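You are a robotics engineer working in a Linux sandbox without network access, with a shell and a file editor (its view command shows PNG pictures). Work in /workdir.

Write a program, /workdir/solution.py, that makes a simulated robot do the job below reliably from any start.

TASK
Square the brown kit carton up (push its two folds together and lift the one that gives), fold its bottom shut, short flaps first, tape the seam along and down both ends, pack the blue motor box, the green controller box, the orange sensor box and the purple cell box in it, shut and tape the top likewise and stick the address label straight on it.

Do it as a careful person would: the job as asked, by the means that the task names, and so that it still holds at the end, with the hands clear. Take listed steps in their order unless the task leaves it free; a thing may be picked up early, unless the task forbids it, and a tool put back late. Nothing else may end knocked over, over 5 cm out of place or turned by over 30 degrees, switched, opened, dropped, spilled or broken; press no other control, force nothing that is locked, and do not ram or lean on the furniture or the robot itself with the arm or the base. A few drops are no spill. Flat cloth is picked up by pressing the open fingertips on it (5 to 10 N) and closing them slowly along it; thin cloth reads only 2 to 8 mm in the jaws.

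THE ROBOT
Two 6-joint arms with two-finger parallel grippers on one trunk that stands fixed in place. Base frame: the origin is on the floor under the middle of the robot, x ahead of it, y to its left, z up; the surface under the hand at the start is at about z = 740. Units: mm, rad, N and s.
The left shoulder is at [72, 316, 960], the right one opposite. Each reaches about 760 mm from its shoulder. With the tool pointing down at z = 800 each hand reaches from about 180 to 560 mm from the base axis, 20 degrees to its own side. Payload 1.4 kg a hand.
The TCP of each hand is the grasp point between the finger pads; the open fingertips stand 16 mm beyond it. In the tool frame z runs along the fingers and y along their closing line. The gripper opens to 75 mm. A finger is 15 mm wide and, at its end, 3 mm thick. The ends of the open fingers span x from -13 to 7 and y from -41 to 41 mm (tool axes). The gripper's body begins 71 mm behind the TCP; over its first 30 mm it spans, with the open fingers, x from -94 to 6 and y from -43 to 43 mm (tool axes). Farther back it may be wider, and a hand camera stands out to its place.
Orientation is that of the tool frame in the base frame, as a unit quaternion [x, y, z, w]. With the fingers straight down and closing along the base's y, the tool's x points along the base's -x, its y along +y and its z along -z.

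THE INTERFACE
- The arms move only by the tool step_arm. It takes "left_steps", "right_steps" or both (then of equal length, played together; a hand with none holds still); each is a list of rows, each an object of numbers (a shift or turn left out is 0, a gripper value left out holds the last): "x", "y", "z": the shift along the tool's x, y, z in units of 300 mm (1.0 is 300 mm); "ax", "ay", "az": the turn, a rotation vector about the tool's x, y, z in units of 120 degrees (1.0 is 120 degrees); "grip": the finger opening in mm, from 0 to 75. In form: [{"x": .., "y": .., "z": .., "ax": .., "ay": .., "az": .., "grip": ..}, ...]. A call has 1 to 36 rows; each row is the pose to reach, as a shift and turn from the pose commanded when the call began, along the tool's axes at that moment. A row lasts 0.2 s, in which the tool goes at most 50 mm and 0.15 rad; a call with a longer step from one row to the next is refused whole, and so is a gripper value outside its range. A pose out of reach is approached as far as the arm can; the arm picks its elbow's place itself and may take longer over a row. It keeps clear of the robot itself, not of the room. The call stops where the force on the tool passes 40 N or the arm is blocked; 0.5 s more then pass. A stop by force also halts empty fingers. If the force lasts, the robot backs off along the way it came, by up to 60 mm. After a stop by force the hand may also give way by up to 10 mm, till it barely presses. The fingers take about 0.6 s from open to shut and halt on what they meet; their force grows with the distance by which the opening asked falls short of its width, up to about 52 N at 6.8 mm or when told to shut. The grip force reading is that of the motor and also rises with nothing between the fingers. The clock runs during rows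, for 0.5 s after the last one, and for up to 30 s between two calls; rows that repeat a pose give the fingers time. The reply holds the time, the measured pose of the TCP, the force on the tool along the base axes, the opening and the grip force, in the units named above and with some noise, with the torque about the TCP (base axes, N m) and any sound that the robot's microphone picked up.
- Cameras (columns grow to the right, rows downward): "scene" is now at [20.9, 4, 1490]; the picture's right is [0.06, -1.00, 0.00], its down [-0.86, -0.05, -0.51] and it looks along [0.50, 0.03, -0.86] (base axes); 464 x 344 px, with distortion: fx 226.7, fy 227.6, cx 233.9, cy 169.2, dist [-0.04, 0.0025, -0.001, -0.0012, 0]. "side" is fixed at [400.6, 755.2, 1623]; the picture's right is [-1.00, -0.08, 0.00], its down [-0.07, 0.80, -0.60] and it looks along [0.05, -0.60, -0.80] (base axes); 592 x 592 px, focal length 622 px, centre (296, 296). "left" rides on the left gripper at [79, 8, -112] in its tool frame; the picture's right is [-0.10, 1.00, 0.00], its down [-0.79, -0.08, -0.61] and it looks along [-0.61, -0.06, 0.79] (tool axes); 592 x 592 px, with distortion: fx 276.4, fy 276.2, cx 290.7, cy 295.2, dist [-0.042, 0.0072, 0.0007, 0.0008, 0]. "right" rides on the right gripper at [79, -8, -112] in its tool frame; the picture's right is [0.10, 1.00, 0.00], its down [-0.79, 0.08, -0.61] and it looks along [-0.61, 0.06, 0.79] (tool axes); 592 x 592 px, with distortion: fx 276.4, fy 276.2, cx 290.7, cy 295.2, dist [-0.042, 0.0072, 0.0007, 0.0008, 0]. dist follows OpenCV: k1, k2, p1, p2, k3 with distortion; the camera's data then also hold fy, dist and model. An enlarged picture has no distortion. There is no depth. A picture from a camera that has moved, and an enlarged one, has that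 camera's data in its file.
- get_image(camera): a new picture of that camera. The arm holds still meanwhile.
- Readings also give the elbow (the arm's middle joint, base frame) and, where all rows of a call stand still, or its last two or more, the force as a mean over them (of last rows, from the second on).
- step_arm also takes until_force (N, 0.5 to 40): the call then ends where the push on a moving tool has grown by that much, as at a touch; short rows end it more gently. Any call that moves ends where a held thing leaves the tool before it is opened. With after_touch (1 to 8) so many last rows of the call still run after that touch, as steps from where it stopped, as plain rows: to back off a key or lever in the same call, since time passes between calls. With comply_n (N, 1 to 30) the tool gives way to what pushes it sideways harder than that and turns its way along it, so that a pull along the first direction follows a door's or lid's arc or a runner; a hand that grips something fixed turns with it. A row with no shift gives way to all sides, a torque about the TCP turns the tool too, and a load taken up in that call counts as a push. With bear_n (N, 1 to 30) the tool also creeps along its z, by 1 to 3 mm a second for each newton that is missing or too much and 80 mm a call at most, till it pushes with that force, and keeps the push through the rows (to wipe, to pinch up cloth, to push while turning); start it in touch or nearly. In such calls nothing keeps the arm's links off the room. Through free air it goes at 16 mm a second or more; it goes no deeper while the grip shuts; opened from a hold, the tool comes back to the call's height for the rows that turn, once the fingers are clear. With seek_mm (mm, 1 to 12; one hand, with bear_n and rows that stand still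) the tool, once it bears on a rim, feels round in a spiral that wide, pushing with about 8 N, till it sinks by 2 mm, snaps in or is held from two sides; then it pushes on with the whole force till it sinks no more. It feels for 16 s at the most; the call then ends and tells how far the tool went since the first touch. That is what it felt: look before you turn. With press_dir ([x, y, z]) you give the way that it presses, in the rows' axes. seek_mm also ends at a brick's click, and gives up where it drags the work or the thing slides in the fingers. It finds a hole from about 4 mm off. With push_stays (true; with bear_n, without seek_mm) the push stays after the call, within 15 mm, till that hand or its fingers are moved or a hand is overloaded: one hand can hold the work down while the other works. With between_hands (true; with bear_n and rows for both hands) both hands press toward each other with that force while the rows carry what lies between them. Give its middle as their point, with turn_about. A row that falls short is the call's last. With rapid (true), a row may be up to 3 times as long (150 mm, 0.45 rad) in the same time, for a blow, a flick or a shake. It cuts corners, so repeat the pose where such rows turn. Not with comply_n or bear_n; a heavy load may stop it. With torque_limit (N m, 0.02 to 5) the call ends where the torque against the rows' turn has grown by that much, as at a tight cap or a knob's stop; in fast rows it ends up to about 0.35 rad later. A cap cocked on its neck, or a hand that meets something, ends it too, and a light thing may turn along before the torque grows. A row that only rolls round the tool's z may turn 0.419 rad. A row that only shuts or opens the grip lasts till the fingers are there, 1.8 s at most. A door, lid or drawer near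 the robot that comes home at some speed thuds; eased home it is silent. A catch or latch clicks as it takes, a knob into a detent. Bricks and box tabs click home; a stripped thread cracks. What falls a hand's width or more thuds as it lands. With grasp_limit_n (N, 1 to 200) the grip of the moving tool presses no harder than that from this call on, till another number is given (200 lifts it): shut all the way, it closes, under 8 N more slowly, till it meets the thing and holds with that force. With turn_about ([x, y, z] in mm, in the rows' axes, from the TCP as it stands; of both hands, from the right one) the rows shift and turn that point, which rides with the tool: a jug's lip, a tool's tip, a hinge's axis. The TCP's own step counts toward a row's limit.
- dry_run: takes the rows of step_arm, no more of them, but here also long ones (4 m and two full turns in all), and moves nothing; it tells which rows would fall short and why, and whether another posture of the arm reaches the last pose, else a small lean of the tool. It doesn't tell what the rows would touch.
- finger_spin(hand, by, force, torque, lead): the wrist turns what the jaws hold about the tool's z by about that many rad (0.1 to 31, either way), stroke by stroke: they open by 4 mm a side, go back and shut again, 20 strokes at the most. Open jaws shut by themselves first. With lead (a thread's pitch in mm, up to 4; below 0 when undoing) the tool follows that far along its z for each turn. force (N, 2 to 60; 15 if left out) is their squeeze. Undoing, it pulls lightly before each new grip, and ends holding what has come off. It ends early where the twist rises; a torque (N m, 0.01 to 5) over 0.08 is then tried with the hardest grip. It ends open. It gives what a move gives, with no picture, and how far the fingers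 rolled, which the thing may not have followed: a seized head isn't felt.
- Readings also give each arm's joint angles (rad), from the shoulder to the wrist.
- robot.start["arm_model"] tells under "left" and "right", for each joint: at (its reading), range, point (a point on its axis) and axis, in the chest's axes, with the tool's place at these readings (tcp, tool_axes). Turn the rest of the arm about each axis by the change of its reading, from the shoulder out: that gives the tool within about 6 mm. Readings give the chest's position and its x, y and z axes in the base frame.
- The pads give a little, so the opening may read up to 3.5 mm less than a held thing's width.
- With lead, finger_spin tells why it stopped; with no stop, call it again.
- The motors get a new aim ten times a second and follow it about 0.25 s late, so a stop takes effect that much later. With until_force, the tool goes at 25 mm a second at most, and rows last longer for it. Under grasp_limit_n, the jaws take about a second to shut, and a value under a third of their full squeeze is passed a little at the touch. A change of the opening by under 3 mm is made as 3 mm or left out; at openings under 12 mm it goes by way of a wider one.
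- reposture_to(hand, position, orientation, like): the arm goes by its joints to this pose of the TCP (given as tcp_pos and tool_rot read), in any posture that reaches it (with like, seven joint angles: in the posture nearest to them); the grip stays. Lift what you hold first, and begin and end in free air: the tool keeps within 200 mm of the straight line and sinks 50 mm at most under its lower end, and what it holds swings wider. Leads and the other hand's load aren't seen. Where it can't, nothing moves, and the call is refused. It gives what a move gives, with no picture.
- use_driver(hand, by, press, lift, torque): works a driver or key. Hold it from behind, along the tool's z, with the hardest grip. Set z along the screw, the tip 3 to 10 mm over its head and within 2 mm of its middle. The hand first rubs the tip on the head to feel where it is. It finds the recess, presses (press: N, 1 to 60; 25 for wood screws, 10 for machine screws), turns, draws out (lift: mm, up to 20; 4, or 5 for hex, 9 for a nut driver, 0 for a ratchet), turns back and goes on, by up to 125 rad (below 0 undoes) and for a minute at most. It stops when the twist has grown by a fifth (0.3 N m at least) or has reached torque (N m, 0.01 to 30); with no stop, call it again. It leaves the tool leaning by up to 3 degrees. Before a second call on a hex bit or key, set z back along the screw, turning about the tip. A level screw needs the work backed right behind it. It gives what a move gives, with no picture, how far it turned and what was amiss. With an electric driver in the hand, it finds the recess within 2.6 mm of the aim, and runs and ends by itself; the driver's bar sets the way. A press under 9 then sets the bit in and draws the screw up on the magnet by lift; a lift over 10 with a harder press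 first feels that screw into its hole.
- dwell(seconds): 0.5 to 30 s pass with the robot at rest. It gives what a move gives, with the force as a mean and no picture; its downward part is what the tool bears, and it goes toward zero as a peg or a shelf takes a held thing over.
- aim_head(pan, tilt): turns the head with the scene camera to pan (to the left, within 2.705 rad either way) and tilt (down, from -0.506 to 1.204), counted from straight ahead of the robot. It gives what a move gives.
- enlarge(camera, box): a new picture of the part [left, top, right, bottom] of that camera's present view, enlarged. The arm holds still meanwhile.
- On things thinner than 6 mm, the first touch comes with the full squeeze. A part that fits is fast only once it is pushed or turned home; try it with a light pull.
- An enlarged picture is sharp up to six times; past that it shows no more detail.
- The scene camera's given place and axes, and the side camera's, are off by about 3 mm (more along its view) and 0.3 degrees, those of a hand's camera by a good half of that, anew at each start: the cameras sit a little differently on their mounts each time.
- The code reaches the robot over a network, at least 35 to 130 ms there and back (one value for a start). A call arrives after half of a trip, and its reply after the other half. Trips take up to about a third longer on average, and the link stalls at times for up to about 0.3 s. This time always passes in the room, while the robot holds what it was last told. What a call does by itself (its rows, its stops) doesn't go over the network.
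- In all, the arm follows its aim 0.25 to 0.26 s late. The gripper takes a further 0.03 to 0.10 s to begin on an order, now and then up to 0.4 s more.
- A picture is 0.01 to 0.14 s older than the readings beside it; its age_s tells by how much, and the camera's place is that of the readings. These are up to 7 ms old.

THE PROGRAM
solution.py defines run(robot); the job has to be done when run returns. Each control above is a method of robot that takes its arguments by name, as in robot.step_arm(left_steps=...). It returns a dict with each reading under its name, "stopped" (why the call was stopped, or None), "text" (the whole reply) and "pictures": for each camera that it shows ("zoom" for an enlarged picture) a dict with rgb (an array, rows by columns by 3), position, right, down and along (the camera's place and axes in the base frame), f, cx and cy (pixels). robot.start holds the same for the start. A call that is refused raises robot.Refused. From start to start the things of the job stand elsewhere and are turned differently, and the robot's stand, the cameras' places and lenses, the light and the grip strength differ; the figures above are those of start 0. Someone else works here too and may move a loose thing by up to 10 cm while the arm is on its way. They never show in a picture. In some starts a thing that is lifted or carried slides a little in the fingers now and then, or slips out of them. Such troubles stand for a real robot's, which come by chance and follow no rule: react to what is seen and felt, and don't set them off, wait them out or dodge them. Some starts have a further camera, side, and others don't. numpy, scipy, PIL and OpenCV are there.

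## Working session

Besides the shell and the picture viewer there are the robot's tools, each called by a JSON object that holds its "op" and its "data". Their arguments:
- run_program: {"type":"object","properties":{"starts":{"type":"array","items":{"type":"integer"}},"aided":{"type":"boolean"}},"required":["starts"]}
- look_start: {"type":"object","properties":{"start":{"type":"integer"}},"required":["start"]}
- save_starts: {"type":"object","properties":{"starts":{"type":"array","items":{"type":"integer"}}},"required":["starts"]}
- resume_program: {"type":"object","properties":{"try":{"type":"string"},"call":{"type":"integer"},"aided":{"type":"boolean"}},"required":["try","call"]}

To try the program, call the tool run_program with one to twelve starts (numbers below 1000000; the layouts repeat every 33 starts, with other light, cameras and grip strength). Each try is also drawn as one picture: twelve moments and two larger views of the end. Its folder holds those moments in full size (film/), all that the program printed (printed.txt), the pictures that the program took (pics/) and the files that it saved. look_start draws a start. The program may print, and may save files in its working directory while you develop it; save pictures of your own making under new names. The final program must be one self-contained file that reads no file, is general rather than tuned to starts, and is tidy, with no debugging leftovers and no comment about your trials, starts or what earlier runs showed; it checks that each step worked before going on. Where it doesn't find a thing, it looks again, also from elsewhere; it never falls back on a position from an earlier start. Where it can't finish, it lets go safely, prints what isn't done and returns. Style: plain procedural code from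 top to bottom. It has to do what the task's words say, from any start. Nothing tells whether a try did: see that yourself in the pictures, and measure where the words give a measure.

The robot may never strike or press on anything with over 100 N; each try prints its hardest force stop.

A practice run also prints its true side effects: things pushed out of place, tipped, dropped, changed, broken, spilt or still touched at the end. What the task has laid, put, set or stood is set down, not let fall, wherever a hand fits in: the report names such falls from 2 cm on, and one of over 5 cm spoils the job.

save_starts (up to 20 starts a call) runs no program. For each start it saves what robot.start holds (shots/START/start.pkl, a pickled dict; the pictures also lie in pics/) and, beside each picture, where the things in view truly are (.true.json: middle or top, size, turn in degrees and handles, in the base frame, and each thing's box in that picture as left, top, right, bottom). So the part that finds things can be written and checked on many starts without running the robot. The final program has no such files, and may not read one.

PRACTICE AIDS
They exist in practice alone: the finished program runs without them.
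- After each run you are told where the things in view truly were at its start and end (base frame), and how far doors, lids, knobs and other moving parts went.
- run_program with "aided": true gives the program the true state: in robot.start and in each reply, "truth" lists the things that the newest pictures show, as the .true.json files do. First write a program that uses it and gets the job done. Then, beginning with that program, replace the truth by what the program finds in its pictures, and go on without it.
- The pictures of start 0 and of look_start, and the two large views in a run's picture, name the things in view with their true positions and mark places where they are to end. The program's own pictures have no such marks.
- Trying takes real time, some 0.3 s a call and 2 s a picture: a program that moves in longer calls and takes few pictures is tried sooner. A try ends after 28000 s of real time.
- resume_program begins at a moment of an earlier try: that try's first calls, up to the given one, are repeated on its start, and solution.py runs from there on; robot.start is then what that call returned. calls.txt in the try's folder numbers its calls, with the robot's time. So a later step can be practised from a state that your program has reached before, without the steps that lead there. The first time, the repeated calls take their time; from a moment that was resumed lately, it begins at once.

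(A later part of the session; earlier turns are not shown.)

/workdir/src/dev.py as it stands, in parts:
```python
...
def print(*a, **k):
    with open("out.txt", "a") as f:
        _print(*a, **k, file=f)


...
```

```bash
cd /workdir; ls runs/099_start299 | grep -v "^s0\|^n0"; grep -E "^ *(33[0-9]|34[0-9])\b" runs/099_start299/calls.txt | cut -c1-300; python3 - <<'E'
import json
L=[json.loads(l) for l in open('runs/099_start299/rec.jsonl')]
print(len(L), L[0].keys())
for r in L[330:341]:
    print({k:(v if len(str(v))<200 else str(v)[:400]) for k,v in r.items() if k in('n','name','t','text','stopped')})
E
tail -30 runs/099_start299/log.txt | cut -c1-300
```

```text
calls.txt
film
film.png
log.txt
mark_blue.pkl
mark_bottom_up.pkl
mark_green.pkl
mark_long-1.pkl
mark_on_end.pkl
mark_orange.pkl
mark_short-1.pkl
mark_step0.pkl
mark_step1.pkl
mark_step2.pkl
mark_step3.pkl
mark_step4.pkl
mark_surveyed.pkl
mark_upright.pkl
out.txt
pics
printed.txt
rec.jsonl
solution.py
330 511.7 s step_arm
331 512.5 s step_arm
332 515.8 s step_arm
333 517.0 s step_arm
334 517.0 s enlarge
335 519.5 s step_arm
336 520.5 s step_arm
337 521.3 s reposture_to
338 524.6 s step_arm
339 524.9 s enlarge
340 525.1 s enlarge
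341 526.1 s step_arm
342 527.1 s step_arm
343 528.0 s reposture_to
344 529.0 s step_arm
345 529.8 s step_arm
346 530.8 s step_arm
347 531.8 s step_arm
236 dict_keys(['n', 't', 'stop', 'truth', 'left', 'right'])
#318 step_arm {'left_steps': 1} real 1784.9 stopped=None | t: 492.0 | left_tcp_pos: [439.5, -26.8, 828.3] | left_tool_rot: [-0.562, 0.786, -0.256, 0.033] | left_wrist_force: [-0.8, 0.3, 0.8] | left_torque: [0.01, 0.02, -0.01] | left_width: 43.8 | left_finger_force: 14.9 | left_joint angles: [0.59, 0
#319 step_arm {'left_steps': 3} real 1790.7 stopped=None | t: 493.2 | left_tcp_pos: [440.7, -28.5, 791.6] | left_tool_rot: [-0.562, 0.784, -0.261, 0.032] | left_wrist_force: [-2.2, 0.5, 3.4] | left_torque: [0.04, 0.04, 0.04] | left_width: 43.8 | left_finger_force: 15.2 | left_joint angles: [0.588, 0
#320 step_arm {'left_steps': 1} real 1796.3 stopped=None | t: 494.1 | left_tcp_pos: [440.2, -29.8, 791.2] | left_tool_rot: [-0.559, 0.784, -0.268, 0.031] | left_wrist_force: [-3.8, 2.9, 5.6] | left_torque: [0.28, 0.14, 0.04] | left_width: 43.8 | left_finger_force: 15.4 | left_joint angles: [0.588, 0
#321 enlarge {'camera': 'side', 'box': [207, 196, 416, 405]} real 1798.0 stopped=None | 2.83 times; it has an f, cx and cy of its own
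#322 step_arm {'left_steps': 1} real 1807.0 stopped=None | t: 495.8 | left_tcp_pos: [439.1, -28.6, 785.7] | left_tool_rot: [-0.562, 0.783, -0.264, 0.029] | left_wrist_force: [-0.3, 0.0, 3.1] | left_torque: [0.19, 0.13, -0.01] | left_width: 52.8 | left_finger_force: 0.1 | left_joint angles: [0.588, 0
#323 step_arm {'left_steps': 11} real 1814.2 stopped=None | t: 498.6 | left_tcp_pos: [422.2, -8.1, 966.2] | left_tool_rot: [-0.565, 0.788, -0.243, 0.029] | left_wrist_force: [-3.1, 0.7, -1.3] | left_torque: [-0.05, -0.08, 0.0] | left_width: 52.8 | left_finger_force: 0.1 | left_joint angles: [0.574, 
#324 enlarge {'camera': 'left', 'box': [0, 0, 580, 580]} real 1816.0 stopped=None | 0.96 times; it has an f, cx and cy of its own
#325 step_arm {'left_steps': 26, 'right_steps': 26, 'rapid': True} real 1828.6 stopped=None | t: 505.0 | left_tcp_pos: [195.4, 503.4, 987.0] | left_tool_rot: [-0.01, 1.0, 0.001, 0.006] | left_wrist_force: [2.5, 1.7, 1.6] | left_torque: [-0.1, -0.01, 0.03] | left_width: 52.8 | left_finger_force: 0.0 
#326 enlarge {'camera': 'scene', 'box': [139, 103, 312, 232]} real 1830.1 stopped=None | 2.65 times; it has an f, cx and cy of its own
#327 step_arm {'left_steps': 12, 'right_steps': 12, 'rapid': True} real 1839.1 stopped=None | t: 509.2 | left_tcp_pos: [506.5, 220.8, 833.2] | left_tool_rot: [-0.076, 0.996, -0.009, -0.037] | left_wrist_force: [-9.4, 0.1, -1.0] | left_torque: [0.02, -0.07, -0.03] | left_width: 74.7 | left_finger_for
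#328 get_image {'camera': 'left'} real 1840.8 stopped=None | taken
#329 step_arm {'left_steps': 4} real 1844.1 stopped=None | t: 510.9 | left_tcp_pos: [510.5, 222.1, 775.4] | left_tool_rot: [-0.05, 0.998, -0.009, -0.038] | left_wrist_force: [-0.6, -0.3, 0.4] | left_torque: [-0.02, 0.05, 0.02] | left_width: 74.7 | left_finger_force: 0.1 | left_joint angles: [0.138, 
#330 step_arm {'left_steps': 1} real 1845.7 stopped=None | t: 511.7 | left_tcp_pos: [506.4, 225.6, 765.3] | left_tool_rot: [-0.049, 0.998, -0.008, -0.042] | left_wrist_force: [7.8, -2.1, 0.0] | left_torque: [-0.06, 0.08, 0.0] | left_width: 74.7 | left_finger_force: 0.1 | left_joint angles: [0.133, 1
#331 step_arm {'left_steps': 1} real 1847.5 stopped=None | t: 512.5 | left_tcp_pos: [509.9, 226.0, 772.4] | left_tool_rot: [-0.048, 0.998, -0.009, -0.038] | left_wrist_force: [-3.5, 0.7, 0.4] | left_torque: [-0.04, 0.01, 0.02] | left_width: 74.7 | left_finger_force: 0.0 | left_joint angles: [0.129, 
#332 step_arm {'left_steps': 1, 'grasp_limit_n': 18} real 1854.3 stopped=None | t: 515.8 | left_tcp_pos: [509.6, 226.5, 771.4] | left_tool_rot: [-0.047, 0.998, -0.009, -0.041] | left_wrist_force: [0.9, 0.1, 1.4] | left_mean force: [-1.62, 0.04, 0.03] | left_torque: [-0.02, 0.03, 0.03] | left_width: 
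#333 step_arm {'left_steps': 3} real 1857.8 stopped=None | t: 517.0 | left_tcp_pos: [507.0, 224.9, 830.1] | left_tool_rot: [-0.047, 0.998, -0.009, -0.046] | left_wrist_force: [-8.8, 2.2, -0.7] | left_torque: [-0.01, -0.08, -0.02] | left_width: 39.6 | left_finger_force: 17.4 | left_joint angles: [0.1
#334 enlarge {'camera': 'side', 'box': [363, 281, 530, 448]} real 1859.2 stopped=None | 3.54 times; it has an f, cx and cy of its own
#335 step_arm {'left_steps': 18, 'rapid': True} real 1865.6 stopped=stopped in row 4 (left hand): the held thing left the tool; the commanded pose is now the measured one | t: 519.5 | left_tcp_pos: [543.3, 186.0, 982.8] | left_tool_rot: [-0.115, 0.981, -0.071, 0.142] | left_wrist_force: [-7.7, 0.7, 
#336 step_arm {'left_steps': 1} real 1867.5 stopped=None | t: 520.5 | left_tcp_pos: [543.6, 187.6, 980.2] | left_tool_rot: [-0.115, 0.981, -0.069, 0.14] | left_wrist_force: [0.3, -0.3, 0.1] | left_torque: [0.02, -0.03, 0.02] | left_width: 48.0 | left_finger_force: 0.0 | left_joint angles: [0.175, 0.
#337 reposture_to {'hand': 'left', 'position': [543.6, 187.6, 980.2], 'orientation': [-0.115, 0.981, -0.069, 0.14], 'like': [0.175, 0.92, 0.0, 0.483, 1.429, 1.518, 0.417]} real 1869.0 stopped=None | t: 521.3 | left_tcp_pos: [543.6, 187.7, 980.2] | left_tool_rot: [-0.115, 0.981, -0.069, 0.139] | left
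#338 step_arm {'left_steps': 13, 'rapid': True} real 1875.5 stopped=None | t: 524.6 | left_tcp_pos: [197.6, 505.0, 984.9] | left_tool_rot: [-0.008, 1.0, 0.0, 0.002] | left_wrist_force: [-1.3, -0.7, -0.8] | left_torque: [0.02, -0.04, 0.03] | left_width: 48.0 | left_finger_force: 0.1 | left_joint angl
#339 enlarge {'camera': 'scene', 'box': [87, 108, 243, 223]} real 1876.7 stopped=None | 2.92 times; it has an f, cx and cy of its own
#340 enlarge {'camera': 'scene', 'box': [145, 111, 222, 169]} real 1878.0 stopped=None | 5.97 times; it has an f, cx and cy of its own
#341 step_arm {'right_steps': 1} real 1880.0 stopped=None | t: 526.1 | left_tcp_pos: [196.8, 505.3, 984.9] | left_tool_rot: [-0.009, 1.0, -0.001, 0.002] | left_wrist_force: [0.2, -0.3, 0.7] | left_torque: [-0.02, -0.03, 0.01] | left_width: 48.0 | left_finger_force: 0.0 | left_joint angles: [-0.853, 
#342 step_arm {'right_steps': 2} real 1882.0 stopped=None | t: 527.1 | left_tcp_pos: [196.8, 505.2, 984.8] | left_tool_rot: [-0.009, 1.0, -0.001, 0.002] | left_wrist_force: [1.2, -0.1, 0.3] | left_torque: [-0.02, 0.0, 0.0] | left_width: 48.0 | left_finger_force: 0.1 | left_joint angles: [-0.853, 0.0
#343 reposture_to {'hand': 'right', 'position': [193.5, -498.0, 1013.4], 'orientation': [0.003, 1.0, 0.001, -0.023], 'like': [-0.82, 0.01, 0.0, 1.691, 1.473, 1.604, -0.815]} real 1883.4 stopped=None | t: 528.0 | left_tcp_pos: [196.8, 505.2, 984.8] | left_tool_rot: [-0.009, 1.0, -0.001, 0.002] | left
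#344 step_arm {'right_steps': 2, 'rapid': True} real 1885.2 stopped=None | t: 529.0 | left_tcp_pos: [196.8, 505.2, 984.8] | left_tool_rot: [-0.009, 1.0, -0.001, 0.002] | left_wrist_force: [-0.2, 0.5, 0.4] | left_torque: [0.01, 0.0, 0.02] | left_width: 48.0 | left_finger_force: 0.1 | left_joint angle
#345 step_arm {'left_steps': 1} real 1886.6 stopped=None | t: 529.8 | left_tcp_pos: [197.0, 505.9, 983.8] | left_tool_rot: [-0.009, 1.0, 0.0, 0.003] | left_wrist_force: [0.5, 0.6, 0.8] | left_torque: [0.01, 0.04, -0.03] | left_width: 48.0 | left_finger_force: 0.0 | left_joint angles: [-0.853, 0.007,
#346 step_arm {'left_steps': 2} real 1888.5 stopped=None | t: 530.8 | left_tcp_pos: [196.4, 504.6, 1010.5] | left_tool_rot: [-0.009, 1.0, 0.0, 0.003] | left_wrist_force: [-1.4, -2.3, -1.8] | left_torque: [0.04, -0.03, 0.0] | left_width: 48.0 | left_finger_force: 0.1 | left_joint angles: [-0.852, 0.0
#347 step_arm {'left_steps': 2, 'rapid': True} real 1890.4 stopped=None | t: 531.8 | left_tcp_pos: [195.8, 504.4, 986.7] | left_tool_rot: [-0.008, 1.0, -0.001, 0.002] | left_wrist_force: [2.6, 2.9, 1.6] | left_torque: [-0.05, 0.02, -0.01] | left_width: 48.0 | left_finger_force: 0.1 | left_joint angl
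```

```bash
cd /workdir; cat src/dev.py; cat exp/common.py exp/full.py mk.py; cat src/main.py
```

```text
# ---------------------------------------------------------------- development only
import pickle, os, json, copy, time
np.set_printoptions(precision=1, suppress=True, linewidth=170)
_call = call
_print = print


def print(*a, **k):
    with open("out.txt", "a") as f:
        _print(*a, **k, file=f)


DEV = {"n": 0, "t0": time.time()}


def call(name, **args):
    r = _call(name, **args)
    DEV["n"] += 1
    DEV["truth"] = r.get("truth", DEV.get("truth"))
    with open("log.txt", "a") as f:
        a = {k: (len(v) if k.endswith("steps") else v) for k, v in args.items()}
        keep = [l for l in r["text"].split("\n") if not l.startswith(("chest", "head", "left_elbow", "right_elbow"))]
        f.write(f"#{DEV['n']} {name} {a} real {time.time()-DEV['t0']:.1f} stopped={r.get('stopped')} | " + " | ".join(keep) + "\n")
    return r


_move = move


def move(*a, **k):
    out = _move(*a, **k)
    with open("rec.jsonl", "a") as f:
        r = S["reply"]
        f.write(json.dumps({"n": DEV["n"], "t": r["t"], "stop": out, "truth": r.get("truth"), **{h: {"aim": S["aim"][h].tolist(), "T": where(h).tolist(), "F": r[h + "_wrist_force"], "M": r[h + "_torque"], "w": width(h)} for h in HANDS}}) + "\n")
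    return out


CASTS = {198: ((170.6, 185.1, 171.6), (157.1, 168.7, 159.2), (183.4, 202.4, 198.1)), 199: ((201, 205.2, 198.1), (174.3, 193.2, 191.9), (157.7, 175.8, 172.3)),
         204: ((132.2, 148.7, 145.3), (136.9, 152.4, 151.5), (140.4, 158.8, 157.1)), 207: ((195.5, 211.5, 211.4), (169.8, 181.5, 180.9), (162.6, 180.5, 177.7)),
         215: ((166.3, 180.7, 179.3), (167.4, 187.5, 185.4), (158.1, 171.2, 167.9)), 216: ((183.1, 192.2, 186.6), (170.2, 174.6, 165.3), (186, 191.9, 185.2)),
         218: ((158.1, 170.9, 167.2), (186.2, 205.1, 203.8), (159, 179.8, 180.6)), 220: ((186.1, 203.1, 205.6), (186.8, 184.8, 176.3), (160.2, 174.8, 177)),
         225: ((149.1, 170.4, 178.7), (166.9, 185.3, 188.1), (146, 167.4, 173.3)), 226: ((157.4, 180.7, 182.9), (156.8, 173.1, 175.9), (127.8, 155.4, 166.8)),
         230: ((202.7, 215.3, 210.5), (202.4, 224.6, 227.4), (192.8, 210.1, 209.6))}


def mark(name):
    """Saves the program's state so that a try can be resumed here."""
    print(f"== mark {name} call {DEV['n']} t {S['reply']['t']}")
    st = {k: v for k, v in S.items() if k not in ("robot", "reply", "carton picture")}
    st["lens"] = {c: dict({k: v for k, v in p.items() if k not in ("brown", "light")}, rgb=np.zeros(p["rgb"].shape, np.uint8)) for c, p in st.get("lens", {}).items()}
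    pickle.dump((DEV["n"], st), open(f"mark_{name}.pkl", "wb"))


def restore(robot, blob):
    import base64, zlib
    n, st = pickle.loads(zlib.decompress(base64.b64decode(blob[start_no()])))
    S.update(st)
    S.setdefault("places", {}); S.setdefault("load", {}); S.setdefault("held", {}); S.setdefault("things", {"table": [(pose([600, 0, TABLE - 50]), vec(450, 900, 50))]})
    S["things"]["stand"] = STAND; S.setdefault("heard", ""); S.setdefault("taken at", {}); S.setdefault("stopped", set())
    S["robot"] = robot
    S["reply"] = robot.start
    DEV["n"] = n
    S.setdefault("gain", {c: TABLE_COLOUR / vec(*v) for c, v in zip(("scene", "left", "right"), CASTS.get(start_no(), [TABLE_COLOUR] * 3))})


_stayed = carton_stayed


def carton_stayed(*a):
    if "carton picture" not in S:
        S["carton picture"] = carton_picture(230)
    return _stayed(*a)


def show(tag="", hands=HANDS):
    for h in hands:
        T, A = where(h), S["aim"][h]
        print(f"[{DEV['n']}] {tag} {h[0]} tip {at(T,TIP)} off {at(T,TIP)-at(A,TIP)} roff {np.degrees(rotvec(T[:3,:3]@A[:3,:3].T))} F {force(h)} w {width(h)} m {motor_joints(h,A)[1]:.2f}", (S["reply"]["stopped"] or "")[:70])


def snap(name, camera="side", centre=None, span=None):
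    """Debug picture: the whole view, or an enlargement round a point (span in mm)."""
    from PIL import Image
    if centre is None:
        r = call("get_image", camera=camera)
        p = r["pictures"][camera]
    else:
        c = S.setdefault("devcams", {}).get(camera)
        if c is None or camera in HANDS:
            c = call("get_image", camera=camera)["pictures"][camera]
            c = S["devcams"][camera] = dict({k: v for k, v in c.items() if k != "rgb"}, shape=c["rgb"].shape)
        d = np.asarray(centre, float) - c["position"]
        z = d @ c["along"]
        u, v, half = c["cx"] + c["f"] * (d @ c["right"]) / z, c["cy"] + c["f"] * (d @ c["down"]) / z, c["f"] * span / z / 2
        H, W = c["shape"][:2]
        hv = half * H / W
        r = call("enlarge", camera=camera, box=[int(max(0, u - half)), int(max(0, v - hv)), int(min(W, u + half)), int(min(H, v + hv))])
        p = r["pictures"]["zoom"]
    Image.fromarray(np.asarray(p["rgb"], np.uint8)).save(f"s{DEV['n']:04d}_{name}.png")
    return p


def truth(name=None):
    T = {t["name"].replace("brown kit ", ""): t for t in DEV.get("truth") or []}
    return T if name is None else T.get(name)


def tell(tag=""):
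    T = truth()
    out = []
    for n, t in T.items():
        if "now" in t:
            if abs(t["now"]) > 0.95: out.append(f"{''.join(w[0] for w in n.split()[1:])}={t['now']:.1f}")
    c = T.get("carton")
    print(f"[{DEV['n']}] {tag} carton", c and (c["centre"], c["yaw"], c["tilt"]), " ".join(sorted(out)))


def note(name, thing):
    pickle.dump((thing, {k: v for k, v in S.items() if k not in ("robot", "carton picture")}, DEV.get("truth")), open(f"n{DEV['n']:04d}_{name}.pkl", "wb"))


def start_no():
    return int(os.getcwd().split("start")[-1].split("_")[0])


def true_carton():
    """(stance, numbers, flaps) from the truth of the panels in view."""
    from scipy.optimize import least_squares
    T = truth(); obs = {}; flaps = dict(S.get("flaps", {})); ang = None
    for n, t in T.items():
        w = n.split()
        if n == "carton": obs["front"] = t["centre"]
        elif w[0] == "carton" and w[-1] == "wall": obs[w[1]] = t["centre"]; ang = t["now"] if w[1] != "back" else 180 - t["now"]
        elif w[0] == "carton" and w[-1] == "flap":
            k = (w[1], -1 if w[2] == "bottom" else 1); obs[k] = t["centre"]; flaps[k] = t["now"]
    if len(obs) < 3: return None
    c = np.mean(list(obs.values()), 0); best = None
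    for st in STANCES:
        for yaw in (-90, 90):
            def f(x):
                B = tube(st, x, flaps)
                return np.concatenate([B[k][0][:3, 3] - v for k, v in obs.items()] + [[0 if ang is None else 3 * (x[3] - ang)]])
            r = least_squares(f, [c[0], c[1], yaw, ang or 90], max_nfev=12)
            if best is None or r.cost < best[0]: best = (r.cost, st, r.x, yaw)
    return best[1], best[2], flaps, math.sqrt(2 * best[0] / len(obs))


def report(stance, x, share):
    t = true_carton() if DEV.get("truth") else None
    print(f"[{DEV['n']}] SEEN {stance} {x} share {share:.2f}", f"TRUE {t[0]} {t[1]} rms {t[3]:.1f} err {x - t[1]}" if t else "")


def report_thing(name, T):
    t = next((t for n, t in truth().items() if n.startswith({"gun": "red tape", "label": "address"}.get(name, name))), None)
    x = table_numbers(T @ pose([-141.5, 50.5, 0]) if name == "gun" else T)
    print(f"[{DEV['n']}] SEEN {name} {x}", t and (t["centre"], t["yaw"], t["tilt"]))


def film(name, centre=(430, 0, 860), span=560):
    if DEV.get("film"):
        snap(name, "side" if "side" in DEV.setdefault("cams", list(S["robot"].start["pictures"]) + ["side"] * (start_no() == 45)) else "scene", vec(*centre), span); tell(name)


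def trace():
    import traceback
    print(traceback.format_exc()[-900:])
def tipsnap(name,h,half=50,cy=262):
    from PIL import Image
    r=call('enlarge',camera=h,box=[290-half,cy-half,290+half,cy+half])
    Image.fromarray(np.asarray(r['pictures']['zoom']['rgb'],np.uint8)).save(f"s{DEV['n']:04d}_{name}{h[0]}.png")
def look_from(hand,eye,target,tiltdeg=25):
    best=None
    for roll in range(0,360,10):
        R=tool_axes(target-eye,rot(Z,roll)@X+0.3*Z*math.sin(math.radians(roll)))@rot(Y,tiltdeg); T=pose(eye-R@vec(79,0,-112),R)
        m=min(motor_joints(hand,T)[1],0.4); low=at(T,[[0,41,16],[0,-41,16],[-94,0,-90]])[:,2].min()
        sc=m+min(low-830,0)*0.01
        if best is None or sc>best[0]: best=(sc,T)
    return best
def savepic(name,p):
    from PIL import Image
    Image.fromarray(np.asarray(p['rgb'],np.uint8)).save(f"s{DEV['n']:04d}_{name}.png"); pickle.dump(p,open(f"p{DEV['n']:04d}_{name}.pkl",'wb'))
OFF=vec(4.5,4.5,0)
def gun_truth():
    g=truth('red tape gun'); return pose(vec(*g['centre'])+OFF,rot(Z,g['yaw']))@pose([141.5,-50.5,0])
def grasp(b,x=-200,flip=False):
    b=math.radians(b); return pose([x,33.5,-4],tool_axes(vec(math.sin(b),0,-math.cos(b)),X if flip else -X))
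def gun_at(p,s,psi):
    a=math.radians(psi); x=-(math.cos(a)*Z+math.sin(a)*s); z=np.cross(Z,s); return pose(p,np.column_stack([x,np.cross(z,x),z]))
def gunlines():
    def box(c,h):
        pts=CORNERS*h+c; return [pts[[i,j]] for i in range(8) for j in range(i) if np.abs(CORNERS[i]-CORNERS[j]).sum()==2]
    def cyl(c,r,h):
        a=np.linspace(0,2*np.pi,40); return [np.column_stack([c[0]+r*np.cos(a),c[1]+r*np.sin(a),np.full(40,z)]) for z in (-h,h)]
    return box(vec(-234.5,33.5,0),vec(64.5,10,16.5))+cyl((0,0),12,25)+cyl((-107,58.5),54.5,25)+[np.array([[-12,26,-25],[-12,26,25.]])]
def overlay(name,p,lines):
    im=cv2.resize(np.ascontiguousarray(p['rgb'],np.uint8),None,fx=1.5,fy=1.5,interpolation=cv2.INTER_CUBIC)
    for l in lines: cv2.polylines(im,[np.int32((project(p,p['C'],l)*1.5+0.25)*8)],False,(0,255,0),1,cv2.LINE_AA,3)
    cv2.imwrite(f"s{DEV['n']:04d}_{name}.png",im[...,::-1]); pickle.dump(p,open(f"p{DEV['n']:04d}_{name}.pkl",'wb'))
def gunpic(name,G,cam='scene',pts=None):
    p=picture(cam,at(G,CORNERS*(175,85,30)+(-143,50,0)) if pts is None else pts); overlay(name,p,[at(G,l) for l in gunlines()]); return p
def grip(h,g,hold=0,**o): return move({},grips={h:g},hold=hold,**o)
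def gun_now(): return where('right')@inv(S['g2'])
def gun_aim(G,F=0*Z): return pressing('right',G@S['g2'],F,inv(S['g2'])[:3,3])
def gshow(tag,o,s):
    G=gun_now(); A=S['aim']['right']@inv(S['g2']); B=np.column_stack([s,np.cross(Z,s),Z])
    psi=lambda G: math.degrees(math.atan2(-G[:3,0]@s,-G[2,0]))
    t=truth('red tape gun')
    print(f"[{DEV['n']}] {tag} roller {(G[:3,3]-o)@B} psi {psi(G):.1f} roll {math.degrees(math.asin(G[2,2])):.1f} aim-at {(A[:3,3]-G[:3,3])@B} F {force('right')@B} w {width('right')}",S['reply']['stopped'] or '',[l for l in S['reply']['text'].split('\n') if 'sound' in l or 'hear' in l])
def views(name,c,span=260,cams=('side','scene')):
    for cam in cams: snap(name+cam[:2],cam,c,span)
def run(robot):
    begin(robot); DEV['film']=True
    work()
#!/usr/bin/env python3
"""mk.py exp.py [try mark]: builds solution.py from src parts + an experiment; with a mark, embeds the saved state as BLOB."""
import sys, glob, base64, zlib, pickle, os
parts = [p for p in open('/workdir/src/ORDER').read().split()]
txt = ''.join(open('/workdir/src/' + p).read() for p in parts)
txt += open('/workdir/src/dev.py').read() + '\n' + open('/workdir/exp/common.py').read()
blobs = {}
for run, name in zip(sys.argv[2::2], sys.argv[3::2]):
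    d = glob.glob(f'/workdir/runs/{run}*')[0]
    raw = open(glob.glob(d + f'/**/mark_{name}.pkl', recursive=True)[0], 'rb').read()
    print('resume', os.path.basename(d), 'call', pickle.loads(raw)[0])
    blobs[int(d.split('start')[-1].split('_')[0])] = base64.b64encode(zlib.compress(raw))
txt += f'\nBLOB = {blobs!r}\n'
txt += '\n' + open(sys.argv[1]).read()
compile(txt, 'solution.py', 'exec')
open('/workdir/solution.py', 'w').write(txt)


# ---------------------------------------------------------------- the job

def get_ready():
    survey(calibrate()); mark('surveyed')
    bring_gun(gun_rest)
    find_carton()


def put_gun_back():
    find("label", round_about(S["places"]["label"], 250))
    bring_gun(gun_home)


def let_go():
    """Sets down what a hand holds where it took it, and takes the hands out of the way."""
    for hand in ("right", "left"):
        try:
            back_off([hand])
            if hand in S["held"]:
                T = S["taken at"][hand]
                travel({hand: shifted(T, 60 * Z)})
                move({hand: T}, speed=70)
                del S["held"][hand], S["load"][hand]
                move({}, grips={hand: 75})
                move({hand: shifted(T, 60 * Z)})
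            travel({hand: PARK[hand]})
        except (Trouble, S["robot"].Refused) as trouble:
            print(f"The {hand} hand stays where it is: {trouble}.")


STEPS = (("find the things and make room", get_ready),
         ("square the carton up", square_up),
         ("stand it bottom up", lambda: tip_over("bottom up")),
         ("fold and tape its bottom", lambda: shut(BOTTOM)),
         ("stand it upright", lambda: tip_over("upright")),
         ("pack the four boxes", pack),
         ("fold and tape its top", lambda: shut(TOP)),
         ("put the tape gun back", put_gun_back),
         ("stick the label on", stick_label))


def work(first=0):
    for k, (_, step) in list(enumerate(STEPS))[first:]:
        try:
            step(); mark(f'step{k}')
        except (Trouble, S["robot"].Refused) as trouble:
            print(f"I have to stop: {trouble}. Not done: {'; '.join(words for words, _ in STEPS[k:])}."); trace()
            return let_go()
    print("The carton is packed, taped and labelled.")
```

```bash
cd /workdir; cat src/square.py; grep -v "^lags" runs/099_start302/out.txt | sed -n '/mark step0/,/\[186\]/p' | cut -c1-200
```

```text
# ---------------------------------------------------------------- sliding the carton with the fingertips

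EDGE = vec(6, 0, 16)
OTHER = {"left": "right", "right": "left"}


def leaning(u, inward, ahead=0.0):
    """Fingers down, leaning along u and closing along it, with the camera toward the robot."""
    return rot(u, ahead) @ tool_axes(math.tan(math.radians(inward)) * u - Z, np.cross(u, Z))


def from_side(hand, u, lean, ahead):
    """Fingers pointing down, inward from the hand's own side and a little ahead, with the camera outward."""
    inward = SIDE[hand] * u
    return rot(u, ahead) @ tool_axes(math.sin(math.radians(lean)) * inward - math.cos(math.radians(lean)) * Z, -inward)


def foot_of(x):
    """The spot under the middle of the lying carton's lowest wall, and the way along that wall."""
    u = heading(x[2])[0]
    return vec(x[0], x[1], TABLE) - SHORT / 2 * math.cos(math.radians(x[3])) * u, u


def tip_on_carton(hand, stance, x, ahead, lean, across):
    """A fingertip's pose on top of the flat carton, or else on a wall at the hand's own side, and the way that it presses."""
    o, u = foot_of(x)
    s, w = SIDE[hand], np.cross(Z, u)
    if stance == "lying" and x[3] < 45:
        return tip_pose(o + (10 + across) * w + (20 - 90 * s) * u + (10 - 2 * s) * Z, leaning(u, s * (10 + lean), ahead)), -Z
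    if stance == "lying":
        return tip_pose(o - s * (HALF[0] + 2) * u + 16 * Z, leaning(u, s * (35 + lean / 2), ahead)), s * u
    spot = vec(x[0], x[1], TABLE + (95 if stance == "bottom up" else 80)) + s * (HALF[1] + 2) * w
    return tip_pose(spot, from_side(hand, heading(0.4 * x[2] - 90 + 12 * s)[0], 48 + lean / 2, ahead)), -s * w


def slide_with_tips(goal):
    """Slides and turns the carton on the table with a fingertip of each hand on it."""
    stance, x = S["carton"]

    def on(hand, how, t, gap=0.0, up=0.0, push=0.0, pull=0.0):
        (T, into), (after, _) = (tip_on_carton(hand, stance, x + k * (goal - x), *how) for k in (t, t + 0.1))
        way = after[:3, 3] - T[:3, 3]
        return pressing(hand, shifted(T, up * Z - gap * into), push * into + pull * way / (np.linalg.norm(way) + 1))

    def ease(hand, how):
        keys = [on(hand, how, t, *off) for t in (0, 1) for off in ((15, 0), (22, 50))] + [on(hand, how, 0.5)]
        return ease_of({hand: keys}, 0, ("carton", "table"), {hand: [on(hand, how, t, 0, 0, 6, 3) for t in (0, 1)]})

    holds = [(ahead, lean, across) for lean in (0, 15, 28) for ahead in (0, 15, 30, -12) for across in (-40, 0, 32)]
    chosen = {h: easiest(holds, lambda how: ease(h, how), 8) for h in HANDS}
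    print('tips',stance,x,goal,chosen)
    if min(score for score, _ in chosen.values()) < -20:
        raise Trouble("the carton is out of the hands' reach")

    def both(*step):
        return {h: on(h, chosen[h][1], *step) for h in HANDS}

    travel(both(0, 22, 50), grips={h: 0 for h in HANDS})
    if not carton_stayed(12):
        return
    pull = 3 if x[3] < 45 else 1.5 if ("front", TOP) in S["flaps"] else 0.5
    together([both(0, 15), both(0, -2), both(0, 0, 0, 6)], speed=100)
    goals = {h: at(where(h), TIP) + at(both(1)[h], TIP) - at(both(0)[h], TIP) for h in HANDS}
    together([both(t, 0, 0, 6, pull) for t in (0.05, 0.25, 0.5, 0.75, 1)], speed=100); show('slid'); film('slid')
    for _ in range(3):
        lags = {h: np.clip((goals[h] - at(where(h), TIP)) * (1, 1, 0), -12, 12) for h in HANDS}; print('lags',lags)
        if np.abs(list(lags.values())).max() > 4:
            move({h: shifted(S["aim"][h], lags[h]) for h in HANDS}, speed=100)
    now = {h: where(h) for h in HANDS}
    move({h: [T, shifted(T, both(1, 15)[h][:3, 3] - both(1)[h][:3, 3])] for h, T in now.items()}, speed=120)
    back_off()
    carton_is(stance, goal)
    find_carton()


def slide_till(ease, places, least=8):
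    """Slides the carton with the fingertips to the first of some places where a step is easy, if it isn't where it stands."""
    stance, x = S["carton"]
    carton_is(stance, x - vec(0, 0, 180 * round((x[2] - places[0][2]) / 180), 0))

    def easy(x):
        return min(carton_room(stance, x), ease(x))

    if easy(S["carton"][1]) > least:
        return
    best, goal = easiest([vec(*place, x[3]) for place in places], easy, least + 8)
    print('slide till',x,goal,best)
    for _ in range(6):
        if easy(S["carton"][1]) > min(least - 3, best - 6):
            return
        slide_with_tips(vec(*goal[:3], S["carton"][1][3]))
    if easy(S["carton"][1]) < -30:
        raise Trouble("I can't slide the carton to where I can work on it")


# ---------------------------------------------------------------- squaring the carton up

def fold_poses(x, hand, height=8.0):
    """For the hand that swings a short wall up: the other hand's pose as a stop at the foot, its own at an angle of the wall, and the way to its side."""
    o, u = foot_of(x)
    out = -SIDE[hand] * u

    def arc(angle, hinge=o + (LONG / 2 + 2) * out + height * Z):
        swung = math.cos(math.radians(angle)) * out + math.sin(math.radians(angle)) * Z
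        return tip_pose(hinge + SHORT * swung - min(5, angle / 2.4) * Z, leaning(u, 35 * SIDE[hand]))

    return tip_pose(o - 118 * out, leaning(u, -35 * SIDE[hand])), arc, out


def swinging(x):
    """The hand that has to swing the walls toward the square, and the angle at which its wall stands."""
    return ("left", 180 - x[3]) if x[3] > 90 else ("right", x[3] * (x[3] > 8))


def squaring_ease(x):
    hand, start = swinging(x)
    stop, arc, out = fold_poses(x, hand, 2 if start else 8)
    first = shifted(arc(start), 8 * out)
    keys = {OTHER[hand]: [shifted(stop, 90 * Z), stop, shifted(stop, 120 * Z - 100 * out)], hand: [shifted(first, 60 * Z), first, arc(98), arc(140)]}
    pressed = {OTHER[hand]: [pressing(OTHER[hand], stop, 16 * out - 23 * Z)],
               hand: [pressing(hand, arc(start), -np.interp(start, (5, 25), (32, 11)) * out), pressing(hand, arc(140), -2 * out - 12 * Z)]}
    return ease_of(keys, 0, ("carton", "table"), pressed)


def swing_walls(over, height):
    """Pushes the two folds together, lifts the one that gives and takes it over past the square, so that the carton stays up.
    Tells how that went."""
    x = S["carton"][1]
    hand, start = swinging(x)
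    other = OTHER[hand]
    stop, arc, out = fold_poses(x, hand, 2 if start else height)
    first = shifted(arc(start), (14 if start else 6) * out)
    travel({other: shifted(stop, 90 * Z), hand: shifted(first, 60 * Z)}, grips={h: 0 for h in HANDS})
    if not carton_stayed(4):
        return "moved"
    if move({other: [shifted(stop, 15 * Z), shifted(stop, -5 * Z)], hand: [shifted(first, 15 * Z), first]}, speed=90):
        back_off()
        find_carton()
        return "blocked"
    settle({hand: first}, 0.8)
    lag = (S["aim"][hand][:3, 3] - first[:3, 3]) * Z
    stop = tip_pose(at(where(other), TIP), stop[:3, :3])
    move({other: pressing(other, stop, -20 * Z), hand: pressing(hand, shifted(arc(start), lag - 8 * out), (-1 if start else -3) * out)}, speed=70)
    hinge = at(where(hand), TIP) - at(arc(start, 0 * Z), TIP)
    show('touch'); print('start',start,'hinge',(hinge-foot_of(x)[0])@out,hinge[2],'stop',(at(stop,TIP)-foot_of(x)[0])@out,at(stop,TIP)[2])

    def both(angle, push):
        T = arc(angle, hinge)
        return {other: pressing(other, stop, push / 2 * out - (12 + push / 3) * Z), hand: pressing(hand, T, push * unit(at(stop, TIP) - at(T, TIP)))}

    def span():
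        return np.linalg.norm(at(where(hand), TIP) - at(where(other), TIP))

    flat = span()
    for steps in (((0, 30), (4.5, 32)), ((8, 31), (13, 28), (20, 22), (25, 17)), ((45, 10),), ((45, 22),), ((70, 7), (92, 5))):
        steps = [step for step in steps if step[0] >= start]
        if not steps or (steps == [(45, 22)] and (start or span() < flat - 12)):
            continue
        stopped = together([both(*step) for step in steps], speed=90)
        angle, push = steps[-1]
        show(f'arc{steps[-1:]} {span()-flat:.1f}',[hand])
        slipped = not start and angle < 10 and span() < flat - 40
        stiff = steps == [(45, 22)] and span() > flat - 12
        if stiff and not stopped:
            together([both(*step) for step in ((25, 8), (13, 8), (0, 4))], speed=90)
        if stopped or slipped or stiff:
            back_off()
            find_carton()
            return "slipped" if slipped else "stiff"
    hinge = at(where(hand), TIP) - at(arc(91, 0 * Z), TIP)
    move({other: pressing(other, stop, 3 * out - 10 * Z), hand: [pressing(hand, arc(98, hinge), -a * out - b * Z) for a, b in ((4.5, 4), (3, 14))]}, speed=70)
    if where(hand)[2, 3] < arc(98, hinge)[2, 3] - 20:
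        back_off()
        carton_is("lying", [*foot_of(x)[0][:2], x[2], 90])
        find_carton()
        return "fallen"
    stop = where(other)
    move({other: [stop, shifted(stop, 30 * Z - 20 * out), shifted(stop, 120 * Z - 100 * out)]}, speed=150)
    move({hand: [pressing(hand, arc(angle, hinge), -2 * out - 12 * Z) for angle in (110, 121, over)]}, speed=70); show('over',[hand]); film('over')
    call("dwell", seconds=6)
    move({hand: [arc(over, hinge)] + [shifted(arc(angle, hinge), 6 * Z) for angle in (120, 105, 90)]}, speed=80)
    back_off([hand])
    carton_is("lying", [*foot_of(x)[0][:2], x[2], 90])
    find_carton()
    return "swung"


def square_up():
    over, height, least = 133.0, 8.5, 8
    for _ in range(9):
        x = S["carton"][1]
        middle = foot_of(x * (0, 0, 0, 1) + (0, 0, -90, 0))[0][1]
        places = [(a, b - middle, yaw) for a in (445, 425, 465, 405, 485) for b in range(-40, 121, 10) for yaw in (-90, -84, -78, -100, -70)]
        slide_till(squaring_ease, sorted(places, key=lambda p: abs(p[0] - 445) + abs(p[1] + middle - 10) + 3 * abs(p[2] + 90)), least)
        hand = swinging(S["carton"][1])[0]
        outcome = swing_walls(over, height)
        angle = S["carton"][1][3]
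        if abs(angle - 90) < 4.5:
            return
        height += {"slipped": -2.5, "stiff": 2.0}.get(outcome, 0)
        least += 12 * (outcome == "blocked")
        if outcome == "swung" and abs(angle - 90) < 25:
            over = np.clip(over + SIDE[hand] * (angle - 90), 122, 146)
    if abs(angle - 90) > 10:
        raise Trouble("the carton doesn't stay square")
== mark step0 call 56 t 59.4
[58] stayed [-0.4  0.2 -0.1  0.1] 0.99 was [-0.  -0.2 -0.  -0. ] 1.00
[62] touch l tip [401.3  86.6 744.3] off [ 36.5 -50.   60.9] roff [-15.5  -4.4   1. ] F [ 2.2 -0.7 19.1] w 0.0 m 1.10 
[62] touch r tip [ 385.8 -280.5  748.7] off [  0.3 -10.   -4.7] roff [-1.4 -0.3  0. ] F [-0.2 -3.4 -1. ] w 0.0 m 0.85 
start 0.0 hinge 101.56527209088578 748.727723751368 stop -117.23111796154065 744.1102487098645
[63] arc[(4.5, 32)] -3.3 r tip [ 378.1 -259.6  768.7] off [ 19.3 -89.4 -55. ] roff [-22.6  -9.    2.6] F [  0.1 -25.9   1.6] w 0.0 m 0.46 
[64] arc[(25, 17)] -11.7 r tip [ 377.2 -243.8  814.5] off [  4.3 -35.9 -15.4] roff [-7.9 -1.7  0.4] F [ -0.9 -10.1   2.6] w 0.0 m 0.69 
[65] arc[(45, 10)] -25.7 r tip [ 383.4 -219.8  849.1] off [  2.4 -14.1  -8.2] roff [-2.9 -0.1 -0.1] F [ 2.7 -5.1 -1. ] w 0.0 m 0.66 
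[66] arc[(92, 5)] -97.5 r tip [ 390.6 -118.8  894.3] off [ 2.4 -3.2  3.1] roff [ 0.6  0.1 -0.6] F [-3.6 -2.6  1.6] w 0.0 m 0.76 
[71] SEEN lying [389.7 -41.3 -90.   35.3] share 0.98 TRUE lying [389.5 -42.3 -89.7  36.3] rms 0.4 err [ 0.2  1.  -0.3 -1. ]
slide till [389.7 -41.3 -90.   35.3] [445.  -51.2 -90.   35.3] 25.0
tips lying [389.7 -41.3 -90.   35.3] [445.  -51.2 -90.   35.3] {'left': (np.float64(25.0), (0, 0, -40)), 'right': (np.float64(25.0), (0, 0, -40))}
[73] stayed [-3.8 -1.8 -1.5 -0.2] 0.90 was [-0.1 -0.1 -0.1 -0.1] 0.98
[75] slid l tip [410.8  84.2 752.1] off [-18.7  -0.3  17.5] roff [-1.   4.1 -0.1] F [-5.1  2.2  7.2] w 0.0 m 0.73 
[75] slid r tip [ 409.9 -102.6  755.1] off [-18.6   6.   16.8] roff [1.9 3.8 0.3] F [-5.3 -2.3  7.3] w 0.0 m 0.77 
[77] slid carton ([440.0, 22.0, 742.0], -92.0, 0) bw=178.0 lw=2.0 rw=2.0
[84] SEEN lying [445.  -51.9 -92.1   5.7] share 0.93 
[86] stayed [ 0.   0.5 -0.1 -0. ] 0.98 was [ 0.1  0.1  0.1 -0.1] 0.93
[89] touch l tip [454.2 141.5 743.7] off [ 33.9 -41.8  66.8] roff [-13.6  -3.8   2.4] F [ 3.3 -1.2 19.3] w 0.0 m 0.78 
[89] touch r tip [ 436.5 -222.   749.4] off [-0.2 -3.6 -0.7] roff [-0.8  0.1 -0.1] F [ 0.7 -1.3  0. ] w 0.0 m 0.81 
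start 0.0 hinge 94.96355407648893 749.4268145786908 stop -119.67061554745403 743.5743967948279
[90] arc[(4.5, 32)] -92.1 r tip [ 410.9 -111.8  812.5] off [ 0.2 -5.9 -9.4] roff [-1.8 -0.3  0.1] F [ 2.  -0.9 -2. ] w 0.0 m 0.45 
[94] SEEN lying [429.5 -19.4 -91.   18.9] share 0.93 
slide till [429.5 -19.4 -91.   18.9] [445.  -60.9 -90.   18.9] 25.0
tips lying [429.5 -19.4 -91.   18.9] [445.  -60.9 -90.   18.9] {'left': (np.float64(25.0), (0, 0, -40)), 'right': (np.float64(25.0), (0, 0, -40))}
[96] stayed [-0.3 -0.3 -0.2  0.1] 0.93 was [-0.2 -0.4 -0.2  0.1] 0.92
[98] slid l tip [413.5  83.7 752.1] off [-2.6  8.4 16.9] roff [0.4 0.9 0.3] F [-0.8  2.9  7.3] w 0.0 m 0.73 
[98] slid r tip [414.1 -95.  755.4] off [ 3.6 26.7 20.8] roff [ 5.8 -0.4 -0. ] F [0.2 3.6 6.5] w 0.0 m 0.79 
[99] slid carton ([444.0, 16.0, 742.0], -90.0, 0) bw=178.0 lw=2.0 rw=2.0
[104] SEEN lying [444.7 -57.9 -90.4   5.3] share 0.94 
[106] stayed [-0.2  0.3 -0.   0. ] 0.98 was [-0. -0. -0. -0.] 0.94
[110] touch l tip [449.5 135.6 743.4] off [ 36.7 -41.6  65.6] roff [-13.7  -4.6   2.1] F [ 1.7 -2.7 18.6] w 0.0 m 0.84 
[110] touch r tip [ 440.  -228.7  747.6] off [-0.9 -4.6 -1.5] roff [-0.6  0.3 -0.2] F [ 0.6  0.  -0.9] w 0.0 m 0.74 
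start 0.0 hinge 95.51213459488567 747.581977464696 stop -118.32282860872297 743.8192833167275
[111] arc[(4.5, 32)] -95.0 r tip [ 411.2 -115.9  810.9] off [ 0.1 -5.8 -9.2] roff [-1.5 -0.2 -0.2] F [-3.   0.5  0.7] w 0.0 m 0.44 
[115] SEEN lying [439.2 -21.2 -92.   18.8] share 0.92 
slide till [439.2 -21.2 -92.   18.8] [445.  -61.  -90.   18.8] 25.0
tips lying [439.2 -21.2 -92.   18.8] [445.  -61.  -90.   18.8] {'left': (np.float64(25.0), (0, 0, -40)), 'right': (np.float64(25.0), (0, 0, -40))}
[117] stayed [-0.3 -0.2 -0.3  0. ] 0.96 was [-0.4 -0.3 -0.3  0. ] 0.96
[119] slid l tip [412.5  86.2 752. ] off [ 2.4 10.3 17.5] roff [0.5 0.1 0.3] F [-2.9  4.2  8.1] w 0.0 m 0.73 
[119] slid r tip [413.  -94.7 755.7] off [ 6.9 28.1 21.5] roff [ 5.8 -1.3 -0.3] F [2.9 5.9 5.8] w 0.0 m 0.79 
[120] slid carton ([443.0, 17.0, 742.0], -91.0, 0) bw=178.0 lw=2.0 rw=2.0
[126] SEEN lying [444.3 -63.6 -90.8   5. ] share 0.93 
[128] stayed [-0.2  0.6 -0.2  0. ] 0.99 was [ 0.   0.1  0.  -0.1] 0.93
[132] touch l tip [449.5 127.  743.3] off [ 36.1 -45.   66.5] roff [-14.4  -4.7   1.8] F [ 1.9 -0.5 18.8] w 0.0 m 0.82 
[132] touch r tip [ 439.1 -234.9  744.7] off [-0.2 -5.1 -1.5] roff [-0.7  0.2  0. ] F [ 1.5 -1.6  1.1] w 0.0 m 0.75 
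start 0.0 hinge 96.10027107730376 744.7235074558681 stop -118.02831042592932 743.5252460989852
[133] arc[(4.5, 32)] -94.7 r tip [ 411.3 -121.   808.6] off [ 0.6 -5.  -9.5] roff [-1.6 -0.5  0.4] F [-0.4 -0.6 -1.7] w 0.0 m 0.44 
[137] SEEN lying [431.1 -24.9 -91.3  18.6] share 0.94 
slide till [431.1 -24.9 -91.3  18.6] [445.  -61.1 -90.   18.6] 25.0
tips lying [431.1 -24.9 -91.3  18.6] [445.  -61.1 -90.   18.6] {'left': (np.float64(25.0), (0, 0, -40)), 'right': (np.float64(25.0), (0, 0, -40))}
[139] stayed [-0.3 -0.3 -0.2  0. ] 0.93 was [-0.1 -0.3 -0.1  0.1] 0.92
[141] slid l tip [411.2  87.5 751.6] off [-4.3 11.7 16.7] roff [1.1 1.  0.2] F [-2.6  4.3  8.9] w 0.0 m 0.73 
[141] slid r tip [413.4 -96.1 755.5] off [ 2.6 25.3 20.8] roff [ 5.3 -0.2 -0.4] F [-2.1  2.1  6.9] w 0.0 m 0.79 
[142] slid carton ([442.0, 17.0, 742.0], -91.0, 0) bw=178.0 lw=2.0 rw=2.0
[148] SEEN lying [444.1 -64.3 -90.9   5.2] share 0.93 
[150] stayed [-0.1  0.5 -0.1 -0. ] 0.99 was [ 0.1  0.1  0.1 -0.1] 0.92
[154] touch l tip [451.  131.3 743.4] off [ 37.1 -41.8  66.3] roff [-13.9  -4.4   2.2] F [-2.  -1.3 19.4] w 0.0 m 0.82 
[154] touch r tip [ 444.3 -238.1  744.3] off [ 5.3 -7.6  5.8] roff [-0.8 -0.9 -0.6] F [-2.6 -1.4  5.5] w 0.0 m 0.75 
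start 0.0 hinge 98.46833142218362 744.328150542784 stop -120.03899812976566 743.7883339618858
[155] arc[(4.5, 32)] -99.5 r tip [ 413.9 -122.5  810.4] off [ 0.9 -5.2 -7.2] roff [-1.3 -0.   0.1] F [ 2.7 -2.  -0.1] w 0.0 m 0.44 
[159] SEEN lying [430.7 -29.6 -91.3  18.5] share 0.94 
slide till [430.7 -29.6 -91.3  18.5] [445.  -61.1 -90.   18.5] 25.0
tips lying [430.7 -29.6 -91.3  18.5] [445.  -61.1 -90.   18.5] {'left': (np.float64(25.0), (0, 0, -40)), 'right': (np.float64(25.0), (0, 0, -40))}
[161] stayed [-0.4 -0.3 -0.2  0. ] 0.94 was [-0.4 -0.4 -0.3  0. ] 0.96
[163] slid l tip [412.3  83.9 751.8] off [-3.9  7.7 16.8] roff [0.1 1.1 0.2] F [-4.3  4.1  7.3] w 0.0 m 0.73 
[163] slid r tip [414.3 -99.3 755.4] off [ 2.4 21.2 20.6] roff [ 4.8 -0.4 -0.3] F [-2.5  1.8  7.3] w 0.0 m 0.79 
[164] slid carton ([442.0, 14.0, 742.0], -90.0, 0) bw=178.0 lw=2.0 rw=2.0
[169] SEEN lying [442.5 -59.5 -90.4   5. ] share 0.94 
[171] stayed [ 0.   0.7 -0.1 -0. ] 0.98 was [ 0.1  0.2  0.  -0.1] 0.95
[175] touch l tip [447.5 134.7 743.2] off [ 36.3 -42.1  65.1] roff [-13.7  -4.7   2.2] F [-1.8 -1.9 19.9] w 0.0 m 0.85 
[175] touch r tip [ 446.9 -241.7  744.3] off [  8.2 -15.9  13.2] roff [-1.2 -1.1 -1.5] F [-0.3 -4.9  6. ] w 0.0 m 0.75 
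start 0.0 hinge 106.7929034780263 744.3040715412902 stop -119.4041237169386 743.7743559746355
[176] arc[(4.5, 32)] -103.6 r tip [ 413.4 -124.9  811. ] off [ 0.4 -5.4 -6.5] roff [-1.5 -0.8  0.5] F [ 0.9 -0.9 -1.9] w 0.0 m 0.44 
[180] SEEN lying [426.2 -35.  -91.7  18. ] share 0.92 
slide till [426.2 -35.  -91.7  18. ] [445.  -61.3 -90.   18. ] 25.0
[182] stayed [-0.2  0.1 -0.   0.1] 0.93 was [-0.  0. -0.  0.] 0.92
[186] touch l tip [434.3 155.9 743.4] off [ 30.7 -39.4  61.2] roff [-13.3  -3.5   2.5] F [ 4.1 -2.2 17.5] w 0.0 m 0.91 
```

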